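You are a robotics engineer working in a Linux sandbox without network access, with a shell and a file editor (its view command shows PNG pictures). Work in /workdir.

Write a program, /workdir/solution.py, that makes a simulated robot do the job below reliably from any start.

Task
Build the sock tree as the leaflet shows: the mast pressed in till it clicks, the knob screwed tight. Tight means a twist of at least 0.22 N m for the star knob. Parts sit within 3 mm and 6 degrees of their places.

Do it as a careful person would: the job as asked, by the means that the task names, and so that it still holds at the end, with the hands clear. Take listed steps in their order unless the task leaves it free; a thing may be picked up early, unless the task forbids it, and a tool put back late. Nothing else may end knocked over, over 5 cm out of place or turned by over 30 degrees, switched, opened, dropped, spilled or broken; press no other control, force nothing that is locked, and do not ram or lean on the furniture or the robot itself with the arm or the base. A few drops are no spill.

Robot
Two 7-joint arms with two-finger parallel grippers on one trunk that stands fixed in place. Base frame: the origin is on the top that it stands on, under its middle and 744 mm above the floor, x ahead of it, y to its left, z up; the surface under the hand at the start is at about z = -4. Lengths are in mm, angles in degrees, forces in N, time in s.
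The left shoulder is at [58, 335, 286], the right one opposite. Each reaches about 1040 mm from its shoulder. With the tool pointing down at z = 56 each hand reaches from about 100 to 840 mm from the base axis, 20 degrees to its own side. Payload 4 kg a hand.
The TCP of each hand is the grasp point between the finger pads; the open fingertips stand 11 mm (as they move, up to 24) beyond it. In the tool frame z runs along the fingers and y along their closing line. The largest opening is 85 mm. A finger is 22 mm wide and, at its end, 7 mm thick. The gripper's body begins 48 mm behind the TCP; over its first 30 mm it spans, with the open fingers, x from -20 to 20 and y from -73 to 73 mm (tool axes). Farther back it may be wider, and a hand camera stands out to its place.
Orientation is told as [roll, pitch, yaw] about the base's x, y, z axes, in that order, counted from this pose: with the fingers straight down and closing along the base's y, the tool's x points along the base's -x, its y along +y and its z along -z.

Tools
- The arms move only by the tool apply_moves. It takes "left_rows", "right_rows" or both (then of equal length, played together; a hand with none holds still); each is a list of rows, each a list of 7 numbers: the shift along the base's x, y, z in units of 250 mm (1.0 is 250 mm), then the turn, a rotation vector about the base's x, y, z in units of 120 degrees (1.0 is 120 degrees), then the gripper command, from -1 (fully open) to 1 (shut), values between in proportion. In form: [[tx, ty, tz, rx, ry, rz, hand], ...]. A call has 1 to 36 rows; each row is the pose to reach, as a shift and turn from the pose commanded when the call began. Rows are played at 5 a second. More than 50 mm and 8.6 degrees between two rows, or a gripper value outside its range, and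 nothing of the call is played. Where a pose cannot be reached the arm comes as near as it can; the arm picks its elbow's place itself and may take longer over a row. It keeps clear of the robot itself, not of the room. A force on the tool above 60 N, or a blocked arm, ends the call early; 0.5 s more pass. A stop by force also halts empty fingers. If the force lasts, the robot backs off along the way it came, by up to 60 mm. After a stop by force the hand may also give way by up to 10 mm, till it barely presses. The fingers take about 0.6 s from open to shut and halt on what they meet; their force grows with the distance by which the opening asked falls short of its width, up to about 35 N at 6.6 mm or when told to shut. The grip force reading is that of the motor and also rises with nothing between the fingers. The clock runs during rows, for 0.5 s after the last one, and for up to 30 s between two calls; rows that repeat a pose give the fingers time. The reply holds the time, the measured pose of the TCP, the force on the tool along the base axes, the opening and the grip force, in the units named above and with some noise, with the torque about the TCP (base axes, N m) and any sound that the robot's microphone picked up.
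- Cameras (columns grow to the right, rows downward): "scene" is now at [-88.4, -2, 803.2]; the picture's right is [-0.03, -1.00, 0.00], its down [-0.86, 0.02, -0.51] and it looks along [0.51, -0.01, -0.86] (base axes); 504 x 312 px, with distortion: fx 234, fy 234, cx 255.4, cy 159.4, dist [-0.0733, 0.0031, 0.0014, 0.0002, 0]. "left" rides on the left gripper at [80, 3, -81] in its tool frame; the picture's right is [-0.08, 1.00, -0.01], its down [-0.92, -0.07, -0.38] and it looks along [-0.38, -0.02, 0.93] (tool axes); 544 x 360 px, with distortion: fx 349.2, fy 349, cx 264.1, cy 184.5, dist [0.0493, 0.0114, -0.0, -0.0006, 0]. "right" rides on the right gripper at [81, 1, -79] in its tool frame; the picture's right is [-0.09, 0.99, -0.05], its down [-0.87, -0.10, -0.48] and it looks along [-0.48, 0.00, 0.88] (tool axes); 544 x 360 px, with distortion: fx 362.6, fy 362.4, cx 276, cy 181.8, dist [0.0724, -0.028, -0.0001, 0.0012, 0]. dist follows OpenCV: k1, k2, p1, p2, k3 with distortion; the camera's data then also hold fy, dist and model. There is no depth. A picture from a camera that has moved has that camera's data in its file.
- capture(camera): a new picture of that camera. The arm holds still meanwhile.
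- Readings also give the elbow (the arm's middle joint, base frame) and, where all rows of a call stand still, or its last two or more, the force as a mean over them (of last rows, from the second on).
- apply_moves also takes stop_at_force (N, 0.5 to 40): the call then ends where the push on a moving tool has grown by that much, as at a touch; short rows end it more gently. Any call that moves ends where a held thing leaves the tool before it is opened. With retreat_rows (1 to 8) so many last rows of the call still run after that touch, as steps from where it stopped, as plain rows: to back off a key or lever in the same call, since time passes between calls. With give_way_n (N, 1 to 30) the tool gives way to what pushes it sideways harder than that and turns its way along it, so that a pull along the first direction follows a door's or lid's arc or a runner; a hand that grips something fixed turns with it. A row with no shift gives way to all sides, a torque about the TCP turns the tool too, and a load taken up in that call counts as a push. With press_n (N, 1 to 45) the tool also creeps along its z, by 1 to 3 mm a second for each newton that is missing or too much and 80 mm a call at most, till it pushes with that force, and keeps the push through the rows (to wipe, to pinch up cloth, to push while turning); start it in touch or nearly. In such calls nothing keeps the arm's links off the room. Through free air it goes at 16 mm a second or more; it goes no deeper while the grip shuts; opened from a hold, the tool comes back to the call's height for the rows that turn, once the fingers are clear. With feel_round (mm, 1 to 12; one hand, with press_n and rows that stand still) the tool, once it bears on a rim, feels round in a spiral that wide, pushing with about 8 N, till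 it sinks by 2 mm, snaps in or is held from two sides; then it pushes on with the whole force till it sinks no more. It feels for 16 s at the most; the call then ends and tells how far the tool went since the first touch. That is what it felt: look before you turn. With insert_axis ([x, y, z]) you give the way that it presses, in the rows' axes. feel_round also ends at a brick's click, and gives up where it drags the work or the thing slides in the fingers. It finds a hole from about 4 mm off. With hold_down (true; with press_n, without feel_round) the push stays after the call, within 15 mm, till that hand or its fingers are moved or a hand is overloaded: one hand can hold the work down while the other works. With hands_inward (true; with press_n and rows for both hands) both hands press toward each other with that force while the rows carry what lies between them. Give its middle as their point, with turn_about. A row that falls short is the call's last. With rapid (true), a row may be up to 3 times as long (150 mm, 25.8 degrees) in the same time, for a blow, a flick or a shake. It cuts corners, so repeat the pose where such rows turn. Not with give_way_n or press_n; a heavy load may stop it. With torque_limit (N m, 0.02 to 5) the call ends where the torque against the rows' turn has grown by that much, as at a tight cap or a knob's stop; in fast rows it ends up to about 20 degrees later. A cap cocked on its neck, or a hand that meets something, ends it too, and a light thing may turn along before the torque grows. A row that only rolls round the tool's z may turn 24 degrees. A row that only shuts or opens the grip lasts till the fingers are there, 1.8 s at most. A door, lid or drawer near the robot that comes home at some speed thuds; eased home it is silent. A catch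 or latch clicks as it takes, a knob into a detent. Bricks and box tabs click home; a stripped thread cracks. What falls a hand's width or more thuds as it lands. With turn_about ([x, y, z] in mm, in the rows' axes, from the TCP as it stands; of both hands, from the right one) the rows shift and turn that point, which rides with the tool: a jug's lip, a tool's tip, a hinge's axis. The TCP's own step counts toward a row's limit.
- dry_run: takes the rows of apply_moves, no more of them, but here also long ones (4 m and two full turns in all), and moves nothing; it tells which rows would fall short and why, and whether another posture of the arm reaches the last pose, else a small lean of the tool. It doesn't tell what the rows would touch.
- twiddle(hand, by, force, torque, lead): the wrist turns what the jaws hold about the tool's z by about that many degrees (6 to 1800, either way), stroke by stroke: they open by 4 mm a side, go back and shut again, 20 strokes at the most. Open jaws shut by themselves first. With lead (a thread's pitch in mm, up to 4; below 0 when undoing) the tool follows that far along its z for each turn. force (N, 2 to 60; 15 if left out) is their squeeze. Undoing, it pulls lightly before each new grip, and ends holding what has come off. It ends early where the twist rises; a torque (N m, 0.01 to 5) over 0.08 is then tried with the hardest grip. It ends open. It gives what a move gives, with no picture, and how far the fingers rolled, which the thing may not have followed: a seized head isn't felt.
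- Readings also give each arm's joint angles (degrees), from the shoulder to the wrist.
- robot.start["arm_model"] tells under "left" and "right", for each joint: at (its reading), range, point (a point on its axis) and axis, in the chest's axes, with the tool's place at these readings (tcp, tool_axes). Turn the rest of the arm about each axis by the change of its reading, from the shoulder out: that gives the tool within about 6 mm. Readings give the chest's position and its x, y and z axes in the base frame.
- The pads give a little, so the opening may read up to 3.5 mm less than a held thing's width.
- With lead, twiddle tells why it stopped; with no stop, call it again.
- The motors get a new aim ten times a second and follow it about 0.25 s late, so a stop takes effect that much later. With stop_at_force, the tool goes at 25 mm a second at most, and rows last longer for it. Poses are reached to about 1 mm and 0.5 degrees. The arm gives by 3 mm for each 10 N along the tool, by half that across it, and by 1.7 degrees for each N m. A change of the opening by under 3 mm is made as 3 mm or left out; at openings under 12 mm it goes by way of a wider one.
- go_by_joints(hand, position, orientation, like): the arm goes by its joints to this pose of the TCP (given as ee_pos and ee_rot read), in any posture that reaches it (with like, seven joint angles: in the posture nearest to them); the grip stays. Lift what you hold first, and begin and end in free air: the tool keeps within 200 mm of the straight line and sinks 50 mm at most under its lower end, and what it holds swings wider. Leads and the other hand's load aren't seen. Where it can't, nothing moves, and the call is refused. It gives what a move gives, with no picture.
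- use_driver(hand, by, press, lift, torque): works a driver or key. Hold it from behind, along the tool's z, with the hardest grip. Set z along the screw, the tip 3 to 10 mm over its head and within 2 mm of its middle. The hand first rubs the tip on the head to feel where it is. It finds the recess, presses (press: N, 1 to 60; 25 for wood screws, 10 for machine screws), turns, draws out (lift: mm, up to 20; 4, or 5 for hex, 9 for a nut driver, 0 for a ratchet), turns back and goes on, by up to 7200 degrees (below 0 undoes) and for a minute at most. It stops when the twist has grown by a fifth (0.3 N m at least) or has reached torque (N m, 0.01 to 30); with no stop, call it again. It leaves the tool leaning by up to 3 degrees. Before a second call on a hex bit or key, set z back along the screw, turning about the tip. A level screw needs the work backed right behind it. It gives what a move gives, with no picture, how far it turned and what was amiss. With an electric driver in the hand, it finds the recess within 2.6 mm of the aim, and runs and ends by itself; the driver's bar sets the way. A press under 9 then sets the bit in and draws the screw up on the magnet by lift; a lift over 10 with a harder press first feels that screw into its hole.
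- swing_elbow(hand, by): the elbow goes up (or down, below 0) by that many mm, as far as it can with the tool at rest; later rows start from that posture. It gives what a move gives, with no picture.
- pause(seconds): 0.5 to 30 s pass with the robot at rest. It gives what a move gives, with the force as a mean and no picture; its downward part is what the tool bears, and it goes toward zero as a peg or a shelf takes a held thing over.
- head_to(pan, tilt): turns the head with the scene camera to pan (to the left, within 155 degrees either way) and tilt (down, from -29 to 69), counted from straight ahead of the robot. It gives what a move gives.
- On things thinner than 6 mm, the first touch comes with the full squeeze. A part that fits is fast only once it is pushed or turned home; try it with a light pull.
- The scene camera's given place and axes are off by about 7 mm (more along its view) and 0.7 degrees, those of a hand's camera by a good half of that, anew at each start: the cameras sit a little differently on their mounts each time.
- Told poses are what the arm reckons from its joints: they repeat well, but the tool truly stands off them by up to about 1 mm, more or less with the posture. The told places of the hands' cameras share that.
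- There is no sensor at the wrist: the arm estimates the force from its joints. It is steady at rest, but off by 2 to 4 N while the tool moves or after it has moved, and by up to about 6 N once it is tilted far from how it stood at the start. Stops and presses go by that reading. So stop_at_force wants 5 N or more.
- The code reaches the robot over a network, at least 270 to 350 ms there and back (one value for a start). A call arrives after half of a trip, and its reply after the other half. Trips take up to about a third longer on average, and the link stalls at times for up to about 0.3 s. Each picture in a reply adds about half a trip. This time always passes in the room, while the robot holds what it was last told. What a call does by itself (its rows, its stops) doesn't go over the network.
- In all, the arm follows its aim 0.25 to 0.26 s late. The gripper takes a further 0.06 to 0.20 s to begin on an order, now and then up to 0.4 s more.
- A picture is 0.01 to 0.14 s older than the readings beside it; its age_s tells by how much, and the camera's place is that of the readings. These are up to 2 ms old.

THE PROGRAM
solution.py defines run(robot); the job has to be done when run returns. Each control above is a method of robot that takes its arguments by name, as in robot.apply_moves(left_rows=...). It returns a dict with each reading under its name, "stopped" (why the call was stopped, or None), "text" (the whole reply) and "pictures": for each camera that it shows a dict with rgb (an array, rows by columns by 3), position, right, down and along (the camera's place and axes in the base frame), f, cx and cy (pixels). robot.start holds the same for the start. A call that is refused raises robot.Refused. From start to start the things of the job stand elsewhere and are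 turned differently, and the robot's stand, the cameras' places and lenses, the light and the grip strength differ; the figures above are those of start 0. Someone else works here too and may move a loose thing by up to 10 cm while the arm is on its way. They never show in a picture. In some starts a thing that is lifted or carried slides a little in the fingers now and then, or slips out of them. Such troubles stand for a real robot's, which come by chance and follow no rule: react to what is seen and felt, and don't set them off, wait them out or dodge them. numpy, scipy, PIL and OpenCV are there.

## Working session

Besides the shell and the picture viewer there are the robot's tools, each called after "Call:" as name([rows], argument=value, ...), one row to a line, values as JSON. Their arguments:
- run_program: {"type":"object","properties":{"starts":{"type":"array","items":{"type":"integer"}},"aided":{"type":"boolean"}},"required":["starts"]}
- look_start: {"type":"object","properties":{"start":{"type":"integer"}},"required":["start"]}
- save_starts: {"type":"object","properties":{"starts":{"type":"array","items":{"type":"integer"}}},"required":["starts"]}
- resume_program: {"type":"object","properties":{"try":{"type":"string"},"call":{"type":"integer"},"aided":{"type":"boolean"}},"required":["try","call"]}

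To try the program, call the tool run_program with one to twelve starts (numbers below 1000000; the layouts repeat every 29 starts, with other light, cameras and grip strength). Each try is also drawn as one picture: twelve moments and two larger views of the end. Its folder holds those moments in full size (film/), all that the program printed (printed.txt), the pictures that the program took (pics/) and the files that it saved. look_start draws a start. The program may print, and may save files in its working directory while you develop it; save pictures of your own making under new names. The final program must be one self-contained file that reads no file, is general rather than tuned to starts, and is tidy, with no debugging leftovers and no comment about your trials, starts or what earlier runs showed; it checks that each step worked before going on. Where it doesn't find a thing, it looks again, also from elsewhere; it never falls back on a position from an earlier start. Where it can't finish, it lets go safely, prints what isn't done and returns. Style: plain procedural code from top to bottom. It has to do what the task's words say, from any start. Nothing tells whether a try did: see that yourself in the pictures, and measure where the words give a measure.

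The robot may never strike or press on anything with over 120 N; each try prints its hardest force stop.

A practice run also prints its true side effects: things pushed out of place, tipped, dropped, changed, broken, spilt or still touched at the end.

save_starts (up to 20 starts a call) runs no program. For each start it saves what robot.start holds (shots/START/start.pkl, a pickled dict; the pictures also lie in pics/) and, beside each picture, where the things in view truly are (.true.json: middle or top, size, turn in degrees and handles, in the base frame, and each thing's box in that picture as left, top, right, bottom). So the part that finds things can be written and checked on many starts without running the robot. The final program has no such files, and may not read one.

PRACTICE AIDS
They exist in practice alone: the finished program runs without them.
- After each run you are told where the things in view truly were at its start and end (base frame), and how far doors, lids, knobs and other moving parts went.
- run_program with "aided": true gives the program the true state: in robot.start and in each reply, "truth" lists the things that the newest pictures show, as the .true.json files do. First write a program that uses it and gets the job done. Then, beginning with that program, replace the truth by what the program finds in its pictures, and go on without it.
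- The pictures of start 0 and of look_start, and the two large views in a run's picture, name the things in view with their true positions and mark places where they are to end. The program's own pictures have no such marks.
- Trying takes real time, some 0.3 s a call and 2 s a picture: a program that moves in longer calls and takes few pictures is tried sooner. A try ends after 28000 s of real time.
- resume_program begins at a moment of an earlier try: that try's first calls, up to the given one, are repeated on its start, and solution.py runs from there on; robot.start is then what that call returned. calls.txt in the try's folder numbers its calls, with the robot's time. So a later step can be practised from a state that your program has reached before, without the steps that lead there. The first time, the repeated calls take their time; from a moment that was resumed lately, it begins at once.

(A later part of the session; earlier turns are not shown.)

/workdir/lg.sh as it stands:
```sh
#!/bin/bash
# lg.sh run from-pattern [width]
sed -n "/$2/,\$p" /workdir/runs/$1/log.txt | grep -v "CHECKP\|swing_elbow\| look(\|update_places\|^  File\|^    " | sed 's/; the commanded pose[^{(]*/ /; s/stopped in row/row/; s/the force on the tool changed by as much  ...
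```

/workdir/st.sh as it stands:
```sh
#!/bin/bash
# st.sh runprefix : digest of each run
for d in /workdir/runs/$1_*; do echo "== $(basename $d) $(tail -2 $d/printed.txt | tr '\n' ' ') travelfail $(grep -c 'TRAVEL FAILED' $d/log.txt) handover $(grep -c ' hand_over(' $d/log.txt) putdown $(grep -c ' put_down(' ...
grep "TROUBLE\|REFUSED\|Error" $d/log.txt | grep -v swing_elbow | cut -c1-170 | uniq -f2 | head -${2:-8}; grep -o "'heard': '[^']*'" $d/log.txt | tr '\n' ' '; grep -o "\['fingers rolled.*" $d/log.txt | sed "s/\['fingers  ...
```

Call:
run_program(starts=[3,4,5,6,9,10,12,14,15,16,18,19], aided=true)

```text
start 3: the program ran to its end; ended at 1089 s after 379 calls; force stops 0; side effects: none; picture: runs/019_start3/film.png
truly, at the start (base frame, mm): square hub middle [373.0, 193.0, 12.0], turned -103.0 degrees; drying arm middle [434.0, -435.0, 6.0], turned -155.0 degrees; drying arm middle [528.0, -394.0, 6.0], turned 106.0 degrees; drying arm middle [426.0, -260.0, 13.0], turned 87.0 degrees; drying arm middle [524.0, -267.0, 6.0], turned 136.0 degrees; clamp disc middle [458.0, 178.0, 9.0], turned -37.0 degrees; wooden mast middle [477.0, 82.0, 17.0], turned 73.0 degrees; star knob middle [610.0, 185.0, 11.0], turned -171.0 degrees; sock tree foot middle [418.0, -84.0, 22.0], turned 78.0 degrees; sock tree board middle [445.0, -90.0, 6.0], turned 78.0 degrees; sock tree leaflet middle [166.0, -26.0, 124.0], turned 81.0 degrees
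truly, at the end (base frame, mm): square hub middle [419.0, -84.0, 195.0], turned -102.0 degrees; drying arm middle [499.0, -102.0, 210.0], turned -13.0 degrees; drying arm middle [401.0, -164.0, 210.0], turned -102.0 degrees; drying arm middle [437.0, -3.0, 210.0], turned 77.0 degrees; drying arm middle [338.0, -65.0, 210.0], turned 167.0 degrees; clamp disc middle [419.0, -83.0, 228.0], turned -49.0 degrees; wooden mast middle [419.0, -84.0, 130.0], turned -12.0 degrees; star knob middle [419.0, -84.0, 248.0], turned -149.0 degrees
truly, parts that move: jar sealer head slides from 0 (shut) to 34 (open) mm: 0.2 at the start, 0.2 to 0.2 on the way, 0.2 at the end
The sock tree is built.
calls 379 views 133 cpu 205 t 1088.7

start 4: the program ran to its end; ended at 1115 s after 370 calls; force stops 0; side effects: none; picture: runs/019_start4/film.png
truly, at the start (base frame, mm): square hub middle [346.0, 267.0, 19.0], turned -30.0 degrees; drying arm middle [745.0, -307.0, 10.0], turned 80.0 degrees; drying arm middle [668.0, -330.0, 17.0], turned -74.0 degrees; drying arm middle [598.0, -20.0, 13.0], turned 153.0 degrees; drying arm middle [750.0, -82.0, 4.0], turned -161.0 degrees; clamp disc middle [243.0, 136.0, 16.0], turned -42.0 degrees; wooden mast middle [359.0, 107.0, 25.0], turned -146.0 degrees; star knob middle [154.0, 184.0, 18.0], turned 173.0 degrees; sock tree leaflet middle [239.0, -204.0, 131.0], turned 129.0 degrees; sock tree foot middle [441.0, -41.0, 31.0], turned 129.0 degrees; sock tree board middle [465.0, -22.0, 13.0], turned 129.0 degrees
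truly, at the end (base frame, mm): square hub middle [441.0, -41.0, 219.0], turned -52.0 degrees; drying arm middle [512.0, 15.0, 235.0], turned 38.0 degrees; drying arm middle [371.0, -96.0, 235.0], turned -142.0 degrees; drying arm middle [497.0, -111.0, 235.0], turned -52.0 degrees; drying arm middle [386.0, 30.0, 235.0], turned 128.0 degrees; clamp disc middle [442.0, -40.0, 254.0], turned -32.0 degrees; wooden mast middle [441.0, -41.0, 148.0], turned 38.0 degrees; star knob middle [441.0, -41.0, 276.0], turned -55.0 degrees; canning lid middle [644.0, -770.0, 212.0], turned -151.0 degrees; new apple sauce jar middle [644.0, -770.0, 156.0], turned -151.0 degrees; empty can middle [572.0, -816.0, 162.0], turned -131.0 degrees; new plum jam jar middle [753.0, -701.0, 156.0], turned -139.0 degrees; empty can middle [514.0, -863.0, 162.0], turned -171.0 degrees; sock tree leaflet middle [239.0, -204.0, 131.0], turned 129.0 degrees
truly, parts that move: jar sealer head slides from 0 (shut) to 34 (open) mm: 0.2 at the start, 0.2 to 0.2 on the way, 0.2 at the end; jar sealer pump slides from 0 (shut) to 38 (open) mm: -0 at the start, -0 to -0 on the way, -0 at the end
Trying again: the arm did not come between the fingers.
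Trying again: the knob has been moved.
The sock tree is built.
calls 370 views 138 cpu 183 t 1115.2

start 5: the program ran to its end; ended at 996 s after 344 calls; force stops 0; side effects: none; picture: runs/019_start5/film.png
truly, at the start (base frame, mm): square hub middle [314.0, 222.0, 14.0], turned 171.0 degrees; drying arm middle [606.0, 9.0, 9.0], turned 106.0 degrees; drying arm middle [447.0, -265.0, 26.0], turned 128.0 degrees; drying arm middle [494.0, -178.0, 26.0], turned -17.0 degrees; drying arm middle [644.0, -60.0, 3.0], turned 98.0 degrees; clamp disc middle [402.0, 291.0, 11.0], turned -122.0 degrees; wooden mast middle [460.0, 171.0, 19.0], turned 4.0 degrees; star knob middle [538.0, 324.0, 13.0], turned 12.0 degrees; sock tree foot middle [448.0, -8.0, 24.0], turned 93.0 degrees; sock tree board middle [476.0, -7.0, 9.0], turned 93.0 degrees; sock tree leaflet middle [184.0, 6.0, 127.0], turned 94.0 degrees
truly, at the end (base frame, mm): square hub middle [448.0, -8.0, 189.0], turned -177.0 degrees; drying arm middle [444.0, 70.0, 203.0], turned 93.0 degrees; drying arm middle [451.0, -87.0, 203.0], turned -87.0 degrees; drying arm middle [369.0, -12.0, 203.0], turned -177.0 degrees; drying arm middle [526.0, -5.0, 203.0], turned 3.0 degrees; clamp disc middle [448.0, -9.0, 220.0], turned -120.0 degrees; wooden mast middle [448.0, -8.0, 127.0], turned -87.0 degrees; star knob middle [448.0, -8.0, 239.0], turned -172.0 degrees; canning lid middle [287.0, -714.0, 208.0], turned 173.0 degrees; jar sealer head middle [549.0, -790.0, 268.0], slid to 0.2 (shut 0.0, open 33.0); new plum jam jar middle [287.0, -714.0, 152.0], turned 173.0 degrees; jar sealer pump middle [444.0, -824.0, 239.0], slid to -0.0 (shut 0.0, open 37.0); jar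 sealer middle [508.0, -801.0, 215.0], turned -177.0 degrees; canning lid middle [187.0, -720.0, 208.0], turned 173.0 degrees; new apple sauce jar middle [187.0, -720.0, 152.0], turned 173.0 degrees
truly, parts that move: jar sealer head slides from 0 (shut) to 33 (open) mm: 0.2 at the start, 0.2 to 0.2 on the way, 0.2 at the end; jar sealer pump slides from 0 (shut) to 37 (open) mm: -0 at the start, -0 to -0 on the way, -0 at the end
The sock tree is built.
calls 344 views 127 cpu 185 t 996.3

start 6: the program ran to its end; ended at 1051 s after 352 calls; force stops 0; side effects: none; picture: runs/019_start6/film.png
truly, at the start (base frame, mm): square hub middle [244.0, 118.0, 15.0], turned -143.0 degrees; drying arm middle [764.0, -126.0, 10.0], turned 168.0 degrees; drying arm middle [755.0, -253.0, 8.0], turned -18.0 degrees; drying arm middle [486.0, 152.0, 10.0], turned -72.0 degrees; drying arm middle [587.0, -177.0, 27.0], turned -133.0 degrees; clamp disc middle [194.0, 36.0, 12.0], turned -139.0 degrees; wooden mast middle [321.0, 73.0, 20.0], turned 52.0 degrees; star knob middle [308.0, 181.0, 14.0], turned 11.0 degrees; sock tree foot middle [449.0, -51.0, 25.0], turned 141.0 degrees; sock tree board middle [468.0, -29.0, 10.0], turned 141.0 degrees; sock tree leaflet middle [229.0, -209.0, 128.0], turned 138.0 degrees
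truly, at the end (base frame, mm): square hub middle [450.0, -51.0, 188.0], turned -129.0 degrees; drying arm middle [500.0, 9.0, 201.0], turned 50.0 degrees; drying arm middle [509.0, -101.0, 201.0], turned -40.0 degrees; drying arm middle [390.0, -1.0, 201.0], turned 140.0 degrees; drying arm middle [400.0, -110.0, 201.0], turned -130.0 degrees; clamp disc middle [450.0, -51.0, 219.0], turned -150.0 degrees; wooden mast middle [450.0, -51.0, 127.0], turned 51.0 degrees; star knob middle [450.0, -51.0, 237.0], turned 123.0 degrees; empty can middle [734.0, -784.0, 157.0], turned -119.0 degrees; canning lid middle [859.0, -647.0, 198.0], turned -139.0 degrees; sock tree leaflet middle [229.0, -209.0, 128.0], turned 138.0 degrees; new apple sauce jar middle [796.0, -725.0, 148.0], turned -139.0 degrees
truly, parts that move: jar sealer pump slides from 0 (shut) to 43 (open) mm: -0 at the start, -0 to -0 on the way, -0 at the end
The sock tree is built.
calls 352 views 129 cpu 195 t 1051.2

start 9: the program ran to its end; ended at 1113 s after 399 calls; force stops 0; side effects: none; picture: runs/019_start9/film.png
truly, at the start (base frame, mm): square hub middle [446.0, 164.0, 18.0], turned 17.0 degrees; drying arm middle [717.0, -473.0, 9.0], turned 104.0 degrees; drying arm middle [709.0, -185.0, 13.0], turned -54.0 degrees; drying arm middle [629.0, -308.0, 30.0], turned -164.0 degrees; drying arm middle [627.0, -240.0, 30.0], turned 8.0 degrees; clamp disc middle [396.0, 237.0, 12.0], turned -137.0 degrees; wooden mast middle [588.0, 90.0, 23.0], turned 6.0 degrees; star knob middle [667.0, 177.0, 17.0], turned -109.0 degrees; sock tree leaflet middle [287.0, -202.0, 131.0], turned 89.0 degrees; sock tree foot middle [566.0, -74.0, 29.0], turned 96.0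 degrees; sock tree board middle [594.0, -72.0, 13.0], turned 96.0 degrees
truly, at the end (base frame, mm): square hub middle [566.0, -74.0, 201.0], turned 5.0 degrees; drying arm middle [573.0, -156.0, 215.0], turned -85.0 degrees; drying arm middle [648.0, -67.0, 215.0], turned 5.0 degrees; drying arm middle [484.0, -81.0, 215.0], turned -175.0 degrees; drying arm middle [559.0, 8.0, 215.0], turned 95.0 degrees; clamp disc middle [566.0, -73.0, 233.0], turned -134.0 degrees; wooden mast middle [566.0, -74.0, 136.0], turned -85.0 degrees; star knob middle [566.0, -74.0, 253.0], turned 31.0 degrees; canning lid middle [444.0, -843.0, 204.0], turned -144.0 degrees; new apple sauce jar middle [335.0, -796.0, 152.0], turned 176.0 degrees; new plum jam jar middle [444.0, -843.0, 152.0], turned -144.0 degrees; sock tree leaflet middle [287.0, -202.0, 131.0], turned 89.0 degrees; empty can middle [250.0, -795.0, 157.0], turned -164.0 degrees; jar sealer pump middle [586.0, -893.0, 265.0], slid to -0.0 (shut 0.0, open 43.0); jar sealer head middle [706.0, -849.0, 299.0], slid to 0.3 (shut 0.0, open 39.0)
truly, parts that move: jar sealer pump slides from 0 (shut) to 43 (open) mm: -0 at the start, -0 to -0 on the way, -0 at the end; jar sealer head slides from 0 (shut) to 39 (open) mm: 0.3 at the start, 0.3 to 0.3 on the way, 0.3 at the end
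Trying again: the mast slipped out.
Trying again: the knob cannot be made out in the fingers.
Trying again: the knob cannot be made out in the fingers.
Trying again: the knob cannot be made out in the fingers.
The sock tree is built.
calls 399 views 146 cpu 190 t 1112.5

start 10: the program ran to its end; ended at 1056 s after 378 calls; force stops 0; side effects: none; picture: runs/019_start10/film.png
truly, at the start (base frame, mm): square hub middle [483.0, 315.0, 16.0], turned -23.0 degrees; drying arm middle [531.0, -357.0, 11.0], turned 68.0 degrees; drying arm middle [548.0, -159.0, 28.0], turned -37.0 degrees; drying arm middle [553.0, -256.0, 29.0], turned 167.0 degrees; drying arm middle [665.0, -246.0, 11.0], turned 75.0 degrees; clamp disc middle [665.0, 264.0, 14.0], turned -60.0 degrees; wooden mast middle [576.0, 129.0, 21.0], turned -3.0 degrees; star knob middle [669.0, 186.0, 15.0], turned 159.0 degrees; sock tree leaflet middle [242.0, -43.0, 129.0], turned 80.0 degrees; sock tree foot middle [535.0, -19.0, 26.0], turned 87.0 degrees; sock tree board middle [564.0, -21.0, 12.0], turned 87.0 degrees
truly, at the end (base frame, mm): square hub middle [535.0, -20.0, 188.0], turned 87.0 degrees; drying arm middle [531.0, -97.0, 201.0], turned -93.0 degrees; drying arm middle [612.0, -25.0, 201.0], turned -4.0 degrees; drying arm middle [458.0, -15.0, 201.0], turned 177.0 degrees; drying arm middle [540.0, 58.0, 201.0], turned 87.0 degrees; clamp disc middle [535.0, -19.0, 218.0], turned -65.0 degrees; wooden mast middle [535.0, -19.0, 127.0], turned -3.0 degrees; star knob middle [535.0, -19.0, 237.0], turned -104.0 degrees; canning lid middle [316.0, -689.0, 211.0], turned -160.0 degrees; new plum jam jar middle [316.0, -689.0, 155.0], turned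 -160.0 degrees; jar sealer head middle [558.0, -806.0, 296.0], slid to 0.3 (shut 0.0, open 38.0); jar sealer middle [509.0, -814.0, 235.0], turned 177.0 degrees; empty can middle [115.0, -684.0, 156.0], turned -173.0 degrees; new apple sauce jar middle [154.0, -741.0, 155.0], turned 142.0 degrees
truly, parts that move: jar sealer head slides from 0 (shut) to 38 (open) mm: 0.3 at the start, 0.3 to 0.3 on the way, 0.3 at the end; jar sealer pump slides from 0 (shut) to 43 (open) mm: -0 at the start, -0 to -0 on the way, -0 at the end
Trying again: the foot cannot be made out well.
The sock tree is built.
calls 378 views 138 cpu 210 t 1056.0

start 12: the program ran to its end; ended at 1016 s after 359 calls; force stops 0; side effects: none; picture: runs/019_start12/film.png
truly, at the start (base frame, mm): square hub middle [419.0, 205.0, 12.0], turned -21.0 degrees; drying arm middle [665.0, -496.0, 2.0], turned 124.0 degrees; drying arm middle [655.0, -219.0, 24.0], turned -129.0 degrees; drying arm middle [589.0, -299.0, 24.0], turned -6.0 degrees; drying arm middle [677.0, -115.0, 7.0], turned -110.0 degrees; clamp disc middle [480.0, 256.0, 9.0], turned -104.0 degrees; wooden mast middle [564.0, 92.0, 17.0], turned 4.0 degrees; star knob middle [645.0, 146.0, 11.0], turned 140.0 degrees; sock tree leaflet middle [292.0, -215.0, 125.0], turned 87.0 degrees; sock tree foot middle [560.0, -79.0, 23.0], turned 94.0 degrees; sock tree board middle [589.0, -77.0, 7.0], turned 94.0 degrees
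truly, at the end (base frame, mm): square hub middle [560.0, -79.0, 194.0], turned -86.0 degrees; drying arm middle [565.0, -160.0, 208.0], turned -86.0 degrees; drying arm middle [556.0, 3.0, 208.0], turned 93.0 degrees; drying arm middle [642.0, -74.0, 208.0], turned 4.0 degrees; drying arm middle [479.0, -83.0, 208.0], turned -177.0 degrees; clamp disc middle [560.0, -79.0, 226.0], turned -103.0 degrees; wooden mast middle [560.0, -79.0, 129.0], turned 4.0 degrees; star knob middle [560.0, -79.0, 246.0], turned -34.0 degrees; new plum jam jar middle [409.0, -786.0, 150.0], turned 174.0 degrees; canning lid middle [309.0, -794.0, 205.0], turned 174.0 degrees; new apple sauce jar middle [309.0, -794.0, 150.0], turned 174.0 degrees; sock tree leaflet middle [292.0, -215.0, 125.0], turned 87.0 degrees; jar sealer head middle [672.0, -859.0, 266.0], slid to 0.2 (shut 0.0, open 34.0); empty can middle [224.0, -790.0, 151.0], turned -166.0 degrees; jar sealer pump middle [567.0, -894.0, 237.0], slid to -0.0 (shut 0.0, open 37.0)
truly, parts that move: jar sealer head slides from 0 (shut) to 34 (open) mm: 0.2 at the start, 0.2 to 0.2 on the way, 0.2 at the end; jar sealer pump slides from 0 (shut) to 37 (open) mm: -0 at the start, -0 to -0 on the way, -0 at the end
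The sock tree is built.
calls 359 views 129 cpu 178 t 1016.3

start 14: the program ran to its end; ended at 1033 s after 360 calls; force stops 0; side effects: none; picture: runs/019_start14/film.png
truly, at the start (base frame, mm): square hub middle [126.0, 70.0, 17.0], turned -31.0 degrees; drying arm middle [609.0, 103.0, 2.0], turned 162.0 degrees; drying arm middle [614.0, -174.0, 14.0], turned 134.0 degrees; drying arm middle [663.0, -43.0, 17.0], turned 42.0 degrees; drying arm middle [636.0, -300.0, 14.0], turned 39.0 degrees; clamp disc middle [180.0, 160.0, 17.0], turned -142.0 degrees; wooden mast middle [314.0, 122.0, 24.0], turned 46.0 degrees; star knob middle [296.0, 214.0, 19.0], turned -172.0 degrees; sock tree leaflet middle [242.0, -212.0, 132.0], turned 135.0 degrees; sock tree foot middle [426.0, -26.0, 31.0], turned 135.0 degrees; sock tree board middle [445.0, -6.0, 14.0], turned 135.0 degrees
truly, at the end (base frame, mm): square hub middle [426.0, -26.0, 212.0], turned -45.0 degrees; drying arm middle [365.0, 35.0, 227.0], turned 135.0 degrees; drying arm middle [365.0, -87.0, 227.0], turned -135.0 degrees; drying arm middle [487.0, 35.0, 227.0], turned 45.0 degrees; drying arm middle [487.0, -87.0, 227.0], turned -45.0 degrees; clamp disc middle [425.0, -27.0, 246.0], turned -157.0 degrees; wooden mast middle [426.0, -26.0, 144.0], turned 135.0 degrees; star knob middle [426.0, -26.0, 267.0], turned 79.0 degrees; canning lid middle [708.0, -730.0, 207.0], turned -145.0 degrees; canning lid middle [807.0, -622.0, 207.0], turned 172.0 degrees; empty can middle [641.0, -783.0, 158.0], turned -125.0 degrees; new apple sauce jar middle [708.0, -730.0, 154.0], turned -145.0 degrees; new plum jam jar middle [807.0, -622.0, 154.0], turned 172.0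 degrees; empty can middle [588.0, -836.0, 158.0], turned -165.0 degrees; sock tree leaflet middle [242.0, -212.0, 132.0], turned 135.0 degrees
truly, parts that move: jar sealer pump slides from 0 (shut) to 41 (open) mm: -0 at the start, -0 to -0 on the way, -0 at the end
Trying again: the mast slipped out.
The sock tree is built.
calls 360 views 131 cpu 215 t 1033.3

start 15: the program ran to its end; ended at 1118 s after 396 calls; force stops 0; side effects: none; picture: runs/019_start15/film.png
truly, at the start (base frame, mm): square hub middle [548.0, 362.0, 17.0], turned -175.0 degrees; drying arm middle [622.0, -313.0, 28.0], turned 169.0 degrees; drying arm middle [518.0, -274.0, 29.0], turned 0.0 degrees; drying arm middle [529.0, -190.0, 29.0], turned 172.0 degrees; drying arm middle [516.0, -104.0, 12.0], turned 158.0 degrees; clamp disc middle [437.0, 311.0, 14.0], turned -53.0 degrees; wooden mast middle [484.0, 189.0, 21.0], turned 6.0 degrees; star knob middle [363.0, 331.0, 16.0], turned 38.0 degrees; sock tree foot middle [464.0, 21.0, 27.0], turned 96.0 degrees; sock tree board middle [493.0, 24.0, 12.0], turned 96.0 degrees; sock tree leaflet middle [182.0, 36.0, 130.0], turned 95.0 degrees
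truly, at the end (base frame, mm): square hub middle [465.0, 21.0, 191.0], turned 96.0 degrees; drying arm middle [456.0, 99.0, 204.0], turned 96.0 degrees; drying arm middle [542.0, 29.0, 204.0], turned 6.0 degrees; drying arm middle [387.0, 13.0, 204.0], turned -174.0 degrees; drying arm middle [473.0, -57.0, 204.0], turned -84.0 degrees; clamp disc middle [465.0, 21.0, 221.0], turned -49.0 degrees; wooden mast middle [465.0, 21.0, 129.0], turned -84.0 degrees; star knob middle [465.0, 21.0, 240.0], turned -134.0 degrees; canning lid middle [318.0, -673.0, 212.0], turned -159.0 degrees; new plum jam jar middle [318.0, -673.0, 156.0], turned -159.0 degrees; jar sealer head middle [599.0, -756.0, 279.0], slid to 0.2 (shut 0.0, open 35.0); jar sealer pump middle [491.0, -795.0, 249.0], slid to -0.0 (shut 0.0, open 39.0); jar sealer middle [556.0, -769.0, 224.0], turned -174.0 degrees; empty can middle [148.0, -698.0, 156.0], turned -164.0 degrees
truly, parts that move: jar sealer head slides from 0 (shut) to 35 (open) mm: 0.2 at the start, 0.2 to 0.2 on the way, 0.2 at the end; jar sealer pump slides from 0 (shut) to 39 (open) mm: -0 at the start, -0 to -0 on the way, -0 at the end
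Trying again: the hub slipped out.
Trying again: the arm slipped out.
Trying again: the arm slipped out.
The sock tree is built.
calls 396 views 141 cpu 261 t 1118.1

start 16: the program ran to its end; ended at 1050 s after 364 calls; force stops 0; side effects: none; picture: runs/019_start16/film.png
truly, at the start (base frame, mm): square hub middle [343.0, 261.0, 21.0], turned -53.0 degrees; drying arm middle [702.0, -298.0, 15.0], turned 89.0 degrees; drying arm middle [644.0, -167.0, 15.0], turned 121.0 degrees; drying arm middle [684.0, -175.0, 28.0], turned -139.0 degrees; drying arm middle [623.0, 61.0, 9.0], turned 166.0 degrees; clamp disc middle [275.0, 163.0, 18.0], turned 98.0 degrees; wooden mast middle [379.0, 83.0, 27.0], turned -149.0 degrees; star knob middle [391.0, 180.0, 20.0], turned 66.0 degrees; sock tree leaflet middle [235.0, -213.0, 133.0], turned 125.0 degrees; sock tree foot middle [448.0, -62.0, 32.0], turned 125.0 degrees; sock tree board middle [472.0, -46.0, 15.0], turned 125.0 degrees
truly, at the end (base frame, mm): square hub middle [449.0, -62.0, 209.0], turned -54.0 degrees; drying arm middle [497.0, -131.0, 223.0], turned -55.0 degrees; drying arm middle [518.0, -13.0, 224.0], turned 35.0 degrees; drying arm middle [379.0, -111.0, 224.0], turned -144.0 degrees; drying arm middle [400.0, 7.0, 224.0], turned 126.0 degrees; clamp disc middle [449.0, -62.0, 242.0], turned 101.0 degrees; wooden mast middle [449.0, -62.0, 142.0], turned 36.0 degrees; star knob middle [449.0, -62.0, 263.0], turned 146.0 degrees; canning lid middle [684.0, -747.0, 206.0], turned -155.0 degrees; canning lid middle [603.0, -804.0, 206.0], turned -155.0 degrees; new plum jam jar middle [684.0, -747.0, 154.0], turned -155.0 degrees; new apple sauce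 jar middle [603.0, -804.0, 154.0], turned -155.0 degrees; empty can middle [527.0, -845.0, 165.0], turned -135.0 degrees; sock tree leaflet middle [235.0, -213.0, 133.0], turned 125.0 degrees; empty can middle [466.0, -888.0, 165.0], turned -175.0 degrees
Trying again: the knob did not come between the fingers.
The sock tree is built.
calls 364 views 132 cpu 185 t 1050.0

start 18: the program ran to its end; ended at 1154 s after 389 calls; force stops 0; side effects: none; picture: runs/019_start18/film.png
truly, at the start (base frame, mm): square hub middle [403.0, 149.0, 15.0], turned -61.0 degrees; drying arm middle [421.0, -493.0, 0.0], turned 40.0 degrees; drying arm middle [690.0, -114.0, 9.0], turned -105.0 degrees; drying arm middle [603.0, -95.0, 9.0], turned 58.0 degrees; drying arm middle [584.0, 51.0, 9.0], turned 173.0 degrees; clamp disc middle [609.0, 270.0, 12.0], turned -99.0 degrees; wooden mast middle [532.0, 104.0, 19.0], turned 4.0 degrees; star knob middle [456.0, 286.0, 14.0], turned 79.0 degrees; sock tree foot middle [505.0, -60.0, 25.0], turned 94.0 degrees; sock tree board middle [534.0, -57.0, 9.0], turned 94.0 degrees; sock tree leaflet middle [213.0, -64.0, 127.0], turned 98.0 degrees
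truly, at the end (base frame, mm): square hub middle [505.0, -60.0, 197.0], turned -86.0 degrees; drying arm middle [587.0, -55.0, 211.0], turned 4.0 degrees; drying arm middle [423.0, -65.0, 211.0], turned -176.0 degrees; drying arm middle [510.0, -142.0, 211.0], turned -86.0 degrees; drying arm middle [500.0, 22.0, 211.0], turned 94.0 degrees; clamp disc middle [505.0, -60.0, 229.0], turned -99.0 degrees; wooden mast middle [505.0, -60.0, 132.0], turned 95.0 degrees; star knob middle [505.0, -60.0, 249.0], turned -164.0 degrees; new plum jam jar middle [358.0, -768.0, 153.0], turned 174.0 degrees; canning lid middle [259.0, -776.0, 210.0], turned 174.0 degrees; jar sealer head middle [625.0, -838.0, 283.0], slid to 0.2 (shut 0.0, open 36.0); new apple sauce jar middle [259.0, -776.0, 153.0], turned 174.0 degrees; jar sealer middle [581.0, -851.0, 225.0], turned -176.0 degrees
truly, parts that move: jar sealer head slides from 0 (shut) to 36 (open) mm: 0.2 at the start, 0.2 to 0.2 on the way, 0.2 at the end; jar sealer pump slides from 0 (shut) to 40 (open) mm: -0 at the start, -0 to -0 on the way, -0 at the end
Trying again: the hub slipped out.
Trying again: the arm slipped out.
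The sock tree is built.
calls 389 views 138 cpu 181 t 1153.8

start 19: the program ran to its end; ended at 1006 s after 350 calls; force stops 0; side effects: none; picture: runs/019_start19/film.png
truly, at the start (base frame, mm): square hub middle [301.0, 189.0, 17.0], turned -104.0 degrees; drying arm middle [842.0, -260.0, 2.0], turned 40.0 degrees; drying arm middle [658.0, -146.0, 28.0], turned -135.0 degrees; drying arm middle [559.0, 113.0, 10.0], turned -52.0 degrees; drying arm middle [705.0, -42.0, 10.0], turned -173.0 degrees; clamp disc middle [334.0, 283.0, 14.0], turned 155.0 degrees; wooden mast middle [389.0, 130.0, 22.0], turned 40.0 degrees; star knob middle [401.0, 218.0, 16.0], turned -172.0 degrees; sock tree leaflet middle [254.0, -194.0, 128.0], turned 126.0 degrees; sock tree foot middle [472.0, -11.0, 28.0], turned 130.0 degrees; sock tree board middle [494.0, 7.0, 10.0], turned 130.0 degrees
truly, at the end (base frame, mm): square hub middle [472.0, -11.0, 217.0], turned -140.0 degrees; drying arm middle [530.0, -80.0, 233.0], turned -50.0 degrees; drying arm middle [403.0, -70.0, 233.0], turned -139.0 degrees; drying arm middle [413.0, 58.0, 233.0], turned 130.0 degrees; drying arm middle [541.0, 47.0, 233.0], turned 40.0 degrees; clamp disc middle [471.0, -11.0, 253.0], turned 165.0 degrees; wooden mast middle [472.0, -11.0, 146.0], turned 41.0 degrees; star knob middle [472.0, -11.0, 275.0], turned -122.0 degrees; canning lid middle [688.0, -737.0, 215.0], turned -150.0 degrees; canning lid middle [765.0, -673.0, 215.0], turned -150.0 degrees; new apple sauce jar middle [688.0, -737.0, 156.0], turned -150.0 degrees; empty can middle [617.0, -785.0, 152.0], turned -130.0 degrees; new plum jam jar middle [765.0, -673.0, 156.0], turned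 -150.0 degrees; empty can middle [560.0, -833.0, 152.0], turned -170.0 degrees; sock tree leaflet middle [254.0, -194.0, 128.0], turned 126.0 degrees
truly, parts that move: jar sealer head slides from 0 (shut) to 38 (open) mm: 0.3 at the start, 0.3 to 0.3 on the way, 0.3 at the end; jar sealer pump slides from 0 (shut) to 43 (open) mm: -0 at the start, -0 to -0 on the way, -0 at the end
The sock tree is built.
calls 350 views 129 cpu 174 t 1005.6
```

```bash
cd /workdir; ./st.sh 019 | cut -c1-200; for k in "calibrate(" "rough_foot(" "fit_leaflet("; do echo $k; grep -h "$k" runs/019_*/log.txt runs/018_*/log.txt | sed 's/.*[ >]\([0-9]\.[0-9][0-9]\)\]\? *[0-9]*s\? *$/\1/' | sort | tr '\n' ' '; echo; done; for k in mast hub arm disc knob; do echo -n "inplace $k: "; grep -h "inplace $k" runs/019_*/log.txt | awk '{print $(NF-1)}' | sort | head -12 | tr '\n' ' '; echo; done; echo held; grep -h "see_held(" runs/019_*/log.txt | sed 's/.*-> //' | awk '{print $1}' | sort | head -40 | tr '\n' ' '; echo tree;  grep -h "see_tree(" runs/019_*/log.txt | sed 's/.*-> //' | awk '{print $1}' | sort | head -20 | tr '\n' ' '
```

```text
== 019_start10 The sock tree is built. calls 378 views 138 cpu 210 t 1056.0  travelfail 26 handover 3 putdown 0 feel 0
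[26 t72]  TROUBLE the foot cannot be made out well
720.0] 720.0] 303.0T] 11.0T] 
== 019_start12 The sock tree is built. calls 359 views 129 cpu 178 t 1016.3  travelfail 0 handover 3 putdown 0 feel 0
'heard': 'snap' 720.0] 720.0] 305.0T] 11.0T] 
== 019_start14 The sock tree is built. calls 360 views 131 cpu 215 t 1033.3  travelfail 22 handover 2 putdown 0 feel 0
[50 t154]  TROUBLE the mast slipped out
'heard': 'snap' 720.0] 720.0] 167.0T] 11.0T] 
== 019_start15 The sock tree is built. calls 396 views 141 cpu 261 t 1118.1  travelfail 21 handover 4 putdown 0 feel 0
[103 t264]  TROUBLE the hub slipped out
[161 t406]  TROUBLE the arm slipped out
[272 t687]   TROUBLE the arm slipped out
'heard': 'snap' 'heard': 'thud' 'heard': 'thud' 720.0] 720.0] 382.0T] 11.0T] 
== 019_start16 The sock tree is built. calls 364 views 132 cpu 185 t 1050.0  travelfail 1 handover 3 putdown 0 feel 0
[321 t792]  TROUBLE the knob did not come between the fingers
'heard': 'snap' 720.0] 720.0] 346.0T] 11.0T] 
== 019_start18 The sock tree is built. calls 389 views 138 cpu 181 t 1153.8  travelfail 8 handover 5 putdown 0 feel 0
[90 t242]  TROUBLE the hub slipped out
[137 t358]   TROUBLE the arm slipped out
'heard': 'snap' 'heard': 'thud' 'heard': 'thud' 720.0] 720.0] 631.0T] 17.0T] 
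== 019_start19 The sock tree is built. calls 350 views 129 cpu 174 t 1005.6  travelfail 3 handover 3 putdown 0 feel 0
'heard': 'snap' 720.0] 720.0] 402.0T] 11.0T] 
== 019_start3 The sock tree is built. calls 379 views 133 cpu 205 t 1088.7  travelfail 23 handover 6 putdown 1 feel 0
'heard': 'snap' 720.0] 720.0] 156.0T] 11.0T] 
== 019_start4 The sock tree is built. calls 370 views 138 cpu 183 t 1115.2  travelfail 1 handover 2 putdown 0 feel 0
[204 t514]  TROUBLE the arm did not come between the fingers
[320 t783]  TROUBLE the knob has been moved
'heard': 'snap' 720.0] 720.0] 630.0] 18.0T] 11.0T] 
== 019_start5 The sock tree is built. calls 344 views 127 cpu 185 t 996.3  travelfail 9 handover 2 putdown 0 feel 0
'heard': 'snap' 720.0] 720.0] 556.0T] 11.0T] 
== 019_start6 The sock tree is built. calls 352 views 129 cpu 195 t 1051.2  travelfail 13 handover 3 putdown 0 feel 0
'heard': 'snap' 720.0] 720.0] 720.0] 27.0T] 27.0T] 
== 019_start9 The sock tree is built. calls 399 views 146 cpu 190 t 1112.5  travelfail 1 handover 3 putdown 0 feel 1
[48 t142]  TROUBLE the mast slipped out
[344 t816]   TROUBLE the knob cannot be made out in the fingers
'heard': 'snap' 720.0] 720.0] 253.0T] 11.0T] 
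calibrate(
0.00 0.53 0.58 0.60 0.60 0.61 0.61 0.61 0.61 0.62 0.62 0.63 0.63 0.63 0.64 0.64 0.64 0.65 0.66 0.66 0.68 
rough_foot(
0.28 0.33 0.35 0.35 0.37 0.37 0.39 0.40 0.41 0.43 0.44 0.45 0.45 0.46 0.47 0.49 0.52 0.53 0.53 0.54 0.66 
fit_leaflet(
0.17 0.19 0.20 0.23 0.23 0.23 0.24 0.25 0.26 0.26 0.26 0.27 0.28 0.28 0.28 0.29 0.30 0.30 0.31 0.32 0.32 0.32 0.32 0.33 0.34 0.35 0.36 0.37 0.38 0.38 0.38 0.38 0.39 0.39 0.40 0.40 0.41 0.41 0.42 0.42 0.47 
inplace mast: 0.48 0.51 0.52 0.53 0.56 0.57 0.60 0.62 0.63 0.64 0.65 0.67 
inplace hub: 0.68 0.69 0.70 0.71 0.71 0.72 0.72 0.74 0.75 0.75 0.76 0.77 
inplace arm: 0.20 0.25 0.30 0.33 0.41 0.54 0.54 0.55 0.55 0.55 0.56 0.57 
inplace disc: 0.39 0.40 0.40 0.45 0.45 0.45 0.46 0.49 0.52 0.52 0.54 0.57 
inplace knob: 0.24 0.24 0.26 0.27 0.29 0.32 0.34 0.38 0.40 0.41 0.50 0.53 
held
0.18 0.20 0.23 0.27 0.27 0.30 0.33 0.34 0.35 0.36 0.36 0.37 0.37 0.37 0.37 0.38 0.38 0.38 0.38 0.38 0.38 0.39 0.39 0.39 0.39 0.40 0.40 0.40 0.40 0.40 0.40 0.41 0.41 0.41 0.41 0.42 0.42 0.42 0.42 0.42 tree
0.36 0.37 0.42 0.42 0.43 0.44 0.44 0.44 0.45 0.45 0.46 0.46 0.46 0.46 0.47 0.47 0.47 0.47 0.47 0.47 
```

```bash
cd /workdir && sed -n '1,/build(mast/p' runs/019_start10/log.txt | grep -v "CHECKP\| look(" | cut -c1-210 | head -50; grep "heard" runs/019_start10/log.txt | cut -c1-250
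```

```text
[0 t0] survey()
[3 t10]  > head_to {'pan': 0, 'tilt': 57} STOP: None 
[14 t28]  > swing_elbow {'hand': 'left', 'by': 200} STOP: None {'left hand out of reach, approached as far as the arm can': 'row 1'} ([469.5, 479.7, 330.4], 'F', [1.8, -0.2, -0.5], 'M', [0.08, 0.33, 0.12], 'w',
[22 t40]  rough_foot(list8) -> [<[  -7.2 -110.3    7.7] z[  0   0 100] x[100  -2   0]>, 0.66] 4s
[22 t40]  fit_leaflet(list8) -> 0.28 5s
[22 t40]  TRAVEL FAILED travel(right, <[  57.7 -117.4  157.6] z[-50   3 -87] x[ 86  -5 -50]>) [-24.1  26.5 -14.7  71.1  -9.7  73.4  69.2] None
[22 t40]  TRAVEL FAILED travel(right, <[  38.8 -117.9  195.1] z[-26   1 -97] x[ 96  -5 -26]>) [-24.1  26.5 -14.7  71.1  -9.7  73.4  69.2] None
[22 t40]  TRAVEL FAILED travel(right, <[  13.2 -119.4  258.4] z[   0    0 -100] x[100  -5   0]>) [-24.1  26.5 -14.7  71.1  -9.7  73.4  69.2] None
[22 t40]  TRAVEL FAILED travel(right, <[  19.2 -184.   150.1] z[-15  48 -87] x[-25  83  50]>) [-24.1  26.5 -14.7  71.1  -9.7  73.4  69.2] None
[22 t40]  TRAVEL FAILED travel(right, <[  10.2 -149.6  196.1] z[ -8  25 -97] x[-28  92  26]>) [-24.1  26.5 -14.7  71.1  -9.7  73.4  69.2] None
[22 t40]  TRAVEL FAILED travel(right, <[ -5.6 -88.1 258.4] z[   0    0 -100] x[-29  96   0]>) [-24.1  26.5 -14.7  71.1  -9.7  73.4  69.2] None
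[23 t58]  TRAVEL FAILED travel(right, <[ -61.4 -146.5  157.6] z[ 40  30 -87] x[-69 -52 -50]>) [  30.8   20.6   21.6   76.    -7.3   84.8 -152.8] None
[23 t58]  TRAVEL FAILED travel(right, <[ -47.2 -134.   195.1] z[ 21  16 -97] x[-77 -58 -26]>) [  30.8   20.6   21.6   76.    -7.3   84.8 -152.8] None
[23 t58]  TRAVEL FAILED travel(right, <[ -28.6 -116.4  258.4] z[   0    0 -100] x[-80 -60   0]>) [  30.8   20.6   21.6   76.    -7.3   84.8 -152.8] None
[23 t58]  TRAVEL FAILED travel(right, <[ -2.6 -96.4 172.6] z[   3   -8 -100] x[-97  22  -4]>) [  30.8   20.6   21.6   76.    -7.3   84.8 -152.8] None
[23 t58]  TRAVEL FAILED travel(right, <[-10.  -97.7 201.1] z[   1   -4 -100] x[-97  22  -2]>) [  30.8   20.6   21.6   76.    -7.3   84.8 -152.8] None
[23 t58]  TRAVEL FAILED travel(right, <[-25.6 -97.8 258.4] z[   0    0 -100] x[-97  22   0]>) [  30.8   20.6   21.6   76.    -7.3   84.8 -152.8] None
[24 t65]  TRAVEL FAILED travel(left, <[-76.7 -64.2 138.3] z[ 44 -24 -87] x[-76  42 -50]>) [-45.8  21.4 -37.8  80.4  13.   82.7  18. ] None
[24 t65]  TRAVEL FAILED travel(left, <[-65.9 -69.5 179.4] z[ 23 -12 -97] x[-85  46 -26]>) [-45.8  21.4 -37.8  80.4  13.   82.7  18. ] None
[24 t65]  TRAVEL FAILED travel(left, <[-50.8 -76.4 247.4] z[   0    0 -100] x[-88  48   0]>) [-45.8  21.4 -37.8  80.4  13.   82.7  18. ] None
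[24 t65]  TRAVEL FAILED travel(left, <[ -6.2 -57.3 156. ] z[ -8 -49 -87] x[-13 -86  50]>) [-45.8  21.4 -37.8  80.4  13.   82.7  18. ] None
[24 t65]  TRAVEL FAILED travel(left, <[-12.7 -96.1 194.9] z[ -4 -26 -97] x[-15 -95  26]>) [-45.8  21.4 -37.8  80.4  13.   82.7  18. ] None
[26 t69]  > swing_elbow {'hand': 'left', 'by': 200} STOP: None {'left hand out of reach, approached as far as the arm can': 'row 1'} ([500.1, 199.8, 340.3], 'F', [0.0, 0.5, -1.0], 'M', [0.01, 0.13, 0.2], 'w', 8
[26 t72]  TRAVEL FAILED travel(left, <[ -24.1 -163.   247.4] z[   0    0 -100] x[-15 -99   0]>) [  3.5  21.8 -19.6  74.5   6.9  85.   76.3] None
[26 t72]  TRAVEL FAILED travel(left, <[  75.7 -100.9  138.3] z[-49 -10 -87] x[ 85  17 -50]>) [  3.5  21.8 -19.6  74.5   6.9  85.   76.3] None
[26 t72]  TRAVEL FAILED travel(left, <[  64.1 -103.9  179.4] z[-25  -5 -97] x[ 95  19 -26]>) [  3.5  21.8 -19.6  74.5   6.9  85.   76.3] None
[26 t72]  TRAVEL FAILED travel(left, <[  48.1 -108.2  247.4] z[   0    0 -100] x[98 20  0]>) [  3.5  21.8 -19.6  74.5   6.9  85.   76.3] None
[26 t72]  TRAVEL FAILED travel(left, <[   0.4 -138.5  163.5] z[   1    9 -100] x[ 78 -62  -4]>) [  3.5  21.8 -19.6  74.5   6.9  85.   76.3] None
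[26 t72]  TRAVEL FAILED travel(left, <[  10.4 -142.   191.6] z[   1    4 -100] x[ 78 -62  -2]>) [  3.5  21.8 -19.6  74.5   6.9  85.   76.3] None
[26 t72]  TRAVEL FAILED travel(left, <[  29.9 -151.3  247.4] z[   0    0 -100] x[ 78 -62   0]>) [  3.5  21.8 -19.6  74.5   6.9  85.   76.3] None
[26 t72]  calibrate(list8, <[  -7.2 -110.3    7.7] z[  0   0 100] x[100  -2   0]>) -> [<[  -7.2 -110.3    7.7] z[  0   0 100] x[100  -2   0]>, 0.00] 
[26 t72]  TROUBLE the foot cannot be made out well
[26 t72] survey()
[28 t81]  > head_to {'pan': 0, 'tilt': 57} STOP: None 
[46 t109]  rough_foot(list8) -> [<[533.2 -14.7  10.5] z[  0   0 100] x[100  -5   0]>, 0.43] 5s
[46 t109]  fit_leaflet(list8) -> 0.31 5s
[63 t158]  calibrate(list16, <[533.2 -14.7  10.5] z[  0   0 100] x[100  -5   0]>) -> [<[535.9 -19.6   4.8] z[  0   0 100] x[100  -4   0]>, 0.58] 
[63 t158]  fit_leaflet(list8) -> 0.42 7s
[63 t158]  update_places(mast, list8)
[63 t158]   detect(mast, list8) -> [[0.53, <[470.6 140.   23.5] z[ 99 -10  -4] x[  4   0 100]>]] 17s
[63 t158]  update_places(hub, list8)
[63 t158]   detect(hub, list8) -> [[0.59, <[483.8 316.5   7.2] z[  0  -1 100] x[38 92  1]>]] 
[63 t158]  update_places(arm, list8)
[63 t158]   detect(arm, list8) -> [[0.59, <[ 501.6 -123.2   22. ] z[ -2  -1 100] x[ 80 -60   1]>], [0.53, <[ 648.5 -303.6    8.3] z[ 97 -26   3] x[26 97  0]>], [0.48, <[ 611.3 -270.6   24.1] z[  0  -1 100] x[-9
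[63 t158]  update_places(disc, list8)
[63 t158]   detect(disc, list8) -> [[0.57, <[666.  263.9   3.4] z[  1   1 100] x[100  -6  -1]>]] 3s
[63 t158]  update_places(knob, list8)
[63 t158]   detect(knob, list8) -> [[0.45, <[670.9 185.7   4.4] z[ -3   2 100] x[79 62  1]>]] 4s
[63 t158]  search(mast)
[63 t158]  search(hub)
```

```bash
cd /workdir && ./lg.sh 019_start9 ' build(knob' 200 | head -64
```

```text
[324 t766] build(knob)
[324 t766]  locate(knob)
[331 t787]    detect(knob, [view121, view122]) -> [[0.72, <[667.  176.9   6.9] z[ -1  -5 100] x[98 20  2]>]] 
[331 t787]  options 216 [('4.21', 'right', '[ 0.   0.  12.8]', '0'), ('4.21', 'right', '[ 0.   0.  12.8]', '0'), ('4.33', 'right', '[ 0.   0.  12.8]', '0')]
[334 t796]  unmoved(knob, view123) -> True 
[334 t796]  grasp(right, knob, {..}, <[663.4 172.5  37.2] z[ 19  21 -96] x[-66  75   3]>)
[335 t796]   > apply_moves {'stop_at_force': 9} STOP: None  ([663.5, 173.3, 36.9], 'F', [-0.6, -0.4, 3.4], 'M', [0.06, -0.19, -0.1], 'w', 55.3)
[336 t802]   shut 35.7 31.4 [-0.7, -0.4, 3.4]
[336 t802]  -> True
[340 t811]  insert(right, 9, view124)
[340 t811]   look_on(right, <[566.  -74.9 241.4] z[  0   0 100] x[100   9   0]>)
[342 t816]   -> True
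[344 t816]   see_tree([mast, hub, disc], [566.  -74.9 245.3], [view124, view126]) -> 0.47 
[344 t816]      tree d [-0.3 -0.3  0. ] [0.2]
[344 t816]   see_held(right, [view126, view127]) -> 0.18 
[344 t816]      seat d [ 0.8 -0.5  0.7] [ 0.  -0.2  0. ] c [565.3 -74.4 275.3] ([566.0, -75.0, 276.0], -114.0, 17)
[344 t816]   TROUBLE the knob cannot be made out in the fingers
[345 t822] build(knob)
[349 t831]  insert(right, 9, view128)
[349 t831]   look_on(right, <[565.7 -75.2 241.4] z[  0   0 100] x[100  10   0]>)
[351 t834]   -> True
[353 t834]   see_tree([mast, hub, disc], [565.7 -75.2 245.4], [view128, view130]) -> 0.46 
[353 t834]      tree d [ 0.1 -0.  -0.1] [0.1]
[353 t834]   see_held(right, [view130, view131]) -> 0.20 
[353 t834]      seat d [0.2 0.1 1.2] [ 0.  -0.3 -0. ] c [566.  -75.6 274. ] ([567.0, -76.0, 274.0], -114.0, 12)
[353 t834]   TROUBLE the knob cannot be made out in the fingers
[354 t840] build(knob)
[358 t847]  insert(right, 9, view132)
[358 t847]   look_on(right, <[565.9 -75.2 241.3] z[  0   0 100] x[100  10   0]>)
[360 t851]   -> True
[362 t851]   see_tree([mast, hub, disc], [565.9 -75.2 245.3], [view132, view134]) -> 0.47 
[362 t851]      tree d [-0.1  0.   0. ] [-0.1]
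[362 t851]   see_held(right, [view134, view135]) -> 0.23 
[362 t851]      seat d [-0.3  0.1  0.6] [ 0.  -0.1 -0. ] c [566.7 -76.4 274.5] ([567.0, -77.0, 276.0], -114.0, 12)
[362 t851]   TROUBLE the knob cannot be made out in the fingers
[363 t856] build(knob)
[367 t864]  insert(right, 9, view136)
[367 t864]   look_on(right, <[565.7 -75.2 241.3] z[  0   0 100] x[100  10   0]>)
[369 t867]   -> True
[371 t867]   see_tree([mast, hub, disc], [565.7 -75.2 245.3], [view136, view138]) -> 0.47 
[371 t867]      tree d [-0. -0.  0.] [-0.]
[371 t867]   see_held(right, [view138, view139]) -> 0.27 
[371 t867]      seat d [-0.2  0.1  0.2] [ 0.  -0.6 -0. ] c [565.7 -75.3 275.3] ([566.0, -76.0, 276.0], -114.0, 12)
[373 t873]   > apply_moves {'stop_at_force': 7} STOP: None  ([566.5, -75.8, 290.6], 'F', [1.2, 0.2, 2.1], 'M', [-0.08, -0.05, -0.17], 'w', 34.6)
[375 t874]   see_tree([mast, hub, disc], [565.7 -75.2 245.3], [view136, view140]) -> 0.47 
[375 t874]      tree d [-0.  0.  0.] [0.]
[375 t874]   see_held(right, [view140, view141]) -> 0.27 
[375 t874]      seat d [ 0.1  0.1 -0.1] [ 0.  -0.8 -0. ] c [565.8 -75.  267. ] ([566.0, -76.0, 268.0], -114.0, 12)
[377 t879]   > apply_moves {'stop_at_force': 7} STOP: None  ([566.2, -75.7, 285.3], 'F', [1.3, 0.1, 1.3], 'M', [-0.04, 0.08, -0.07], 'w', 34.6)
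[377 t880]   lower(right, <[566.6 -76.2 275. ] z[  -2    3 -100] x[-58  81   4]>, 9.38)
[378 t880]    > apply_moves {'stop_at_force': 6} STOP: row 6 (right hand): touch ([566.7, -75.7, 284.5], 'F', [0.9, 0.8, 1.6], 'M', [-0.12, 0.01, -0.07], 'w', 34.6)
[379 t882]    > apply_moves {'press_n': 9, 'feel_round': 3, 'insert_axis': [0, 0, -1]} STOP: None {'left_mean force': [2.01, 3.26, -2.25], 'right_mean force': [-1.86, -1.52, 8.17], 'the right tool wen
[379 t882]       ["right joints allow a turn about the tool's z of: [300.0, -90.0]", 'the right tool went since the first touch: [-0.8, -0.4, -0.7]']
[380 t900]    > apply_moves {'stop_at_force': 6} STOP: row 5 (right hand): touch ([566.4, -75.6, 283.2], 'F', [3.3, -0.4, -0.5], 'M', [0.15, 0.06, -0.15], 'w', 33.2)
[382 t902]   see_held(right, [view142, view143]) -> 0.44 
[382 t902]      seat d [0.8 0.2 0.7] [ 0.  -0.9  0. ] c [565.5 -73.7 259. ] ([566.0, -74.0, 260.0], -115.0, 0)
[382 t902]   astray(<[565.8 -73.9 248.9] z[ -2   1 100] x[100   8   2]>, <[565.7 -75.1 241.4] z[  0   0 100] x[100  10   0]>) -> [7.61, 1.36] 
[383 t902]  > apply_moves {'press_n': 5, 'torque_limit': 0.3, 'turn_about': [-0.6452786231941445, 1.743151714218044, -34.297978991960036]} STOP: None  ([566.5, -74.4, 281.6], 'F', [2.1, -2.4, 5.8], 'M
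[383 t916]  let_go(right)
[385 t919]  check_built(knob, <[565.7 -75.1 247.3] z[  0   0 100] x[100  10   0]>)
[387 t919]   astray(<[564.8 -75.7 247.3] z[  0   1 100] x[99 16  0]>, <[565.7 -75.1 247.3] z[  0   0 100] x[100  10   0]>) -> [1.02, 0.47] 
[387 t919]      inplace knob 0.41 True
[387 t919] screw_knob()
[391 t928]  see_tree([mast, hub, disc], [565.7 -75.1 244.4], [view146], [3, 3, 0.05, 0.01, 0.01, 0.50]) -> 0.57 
```

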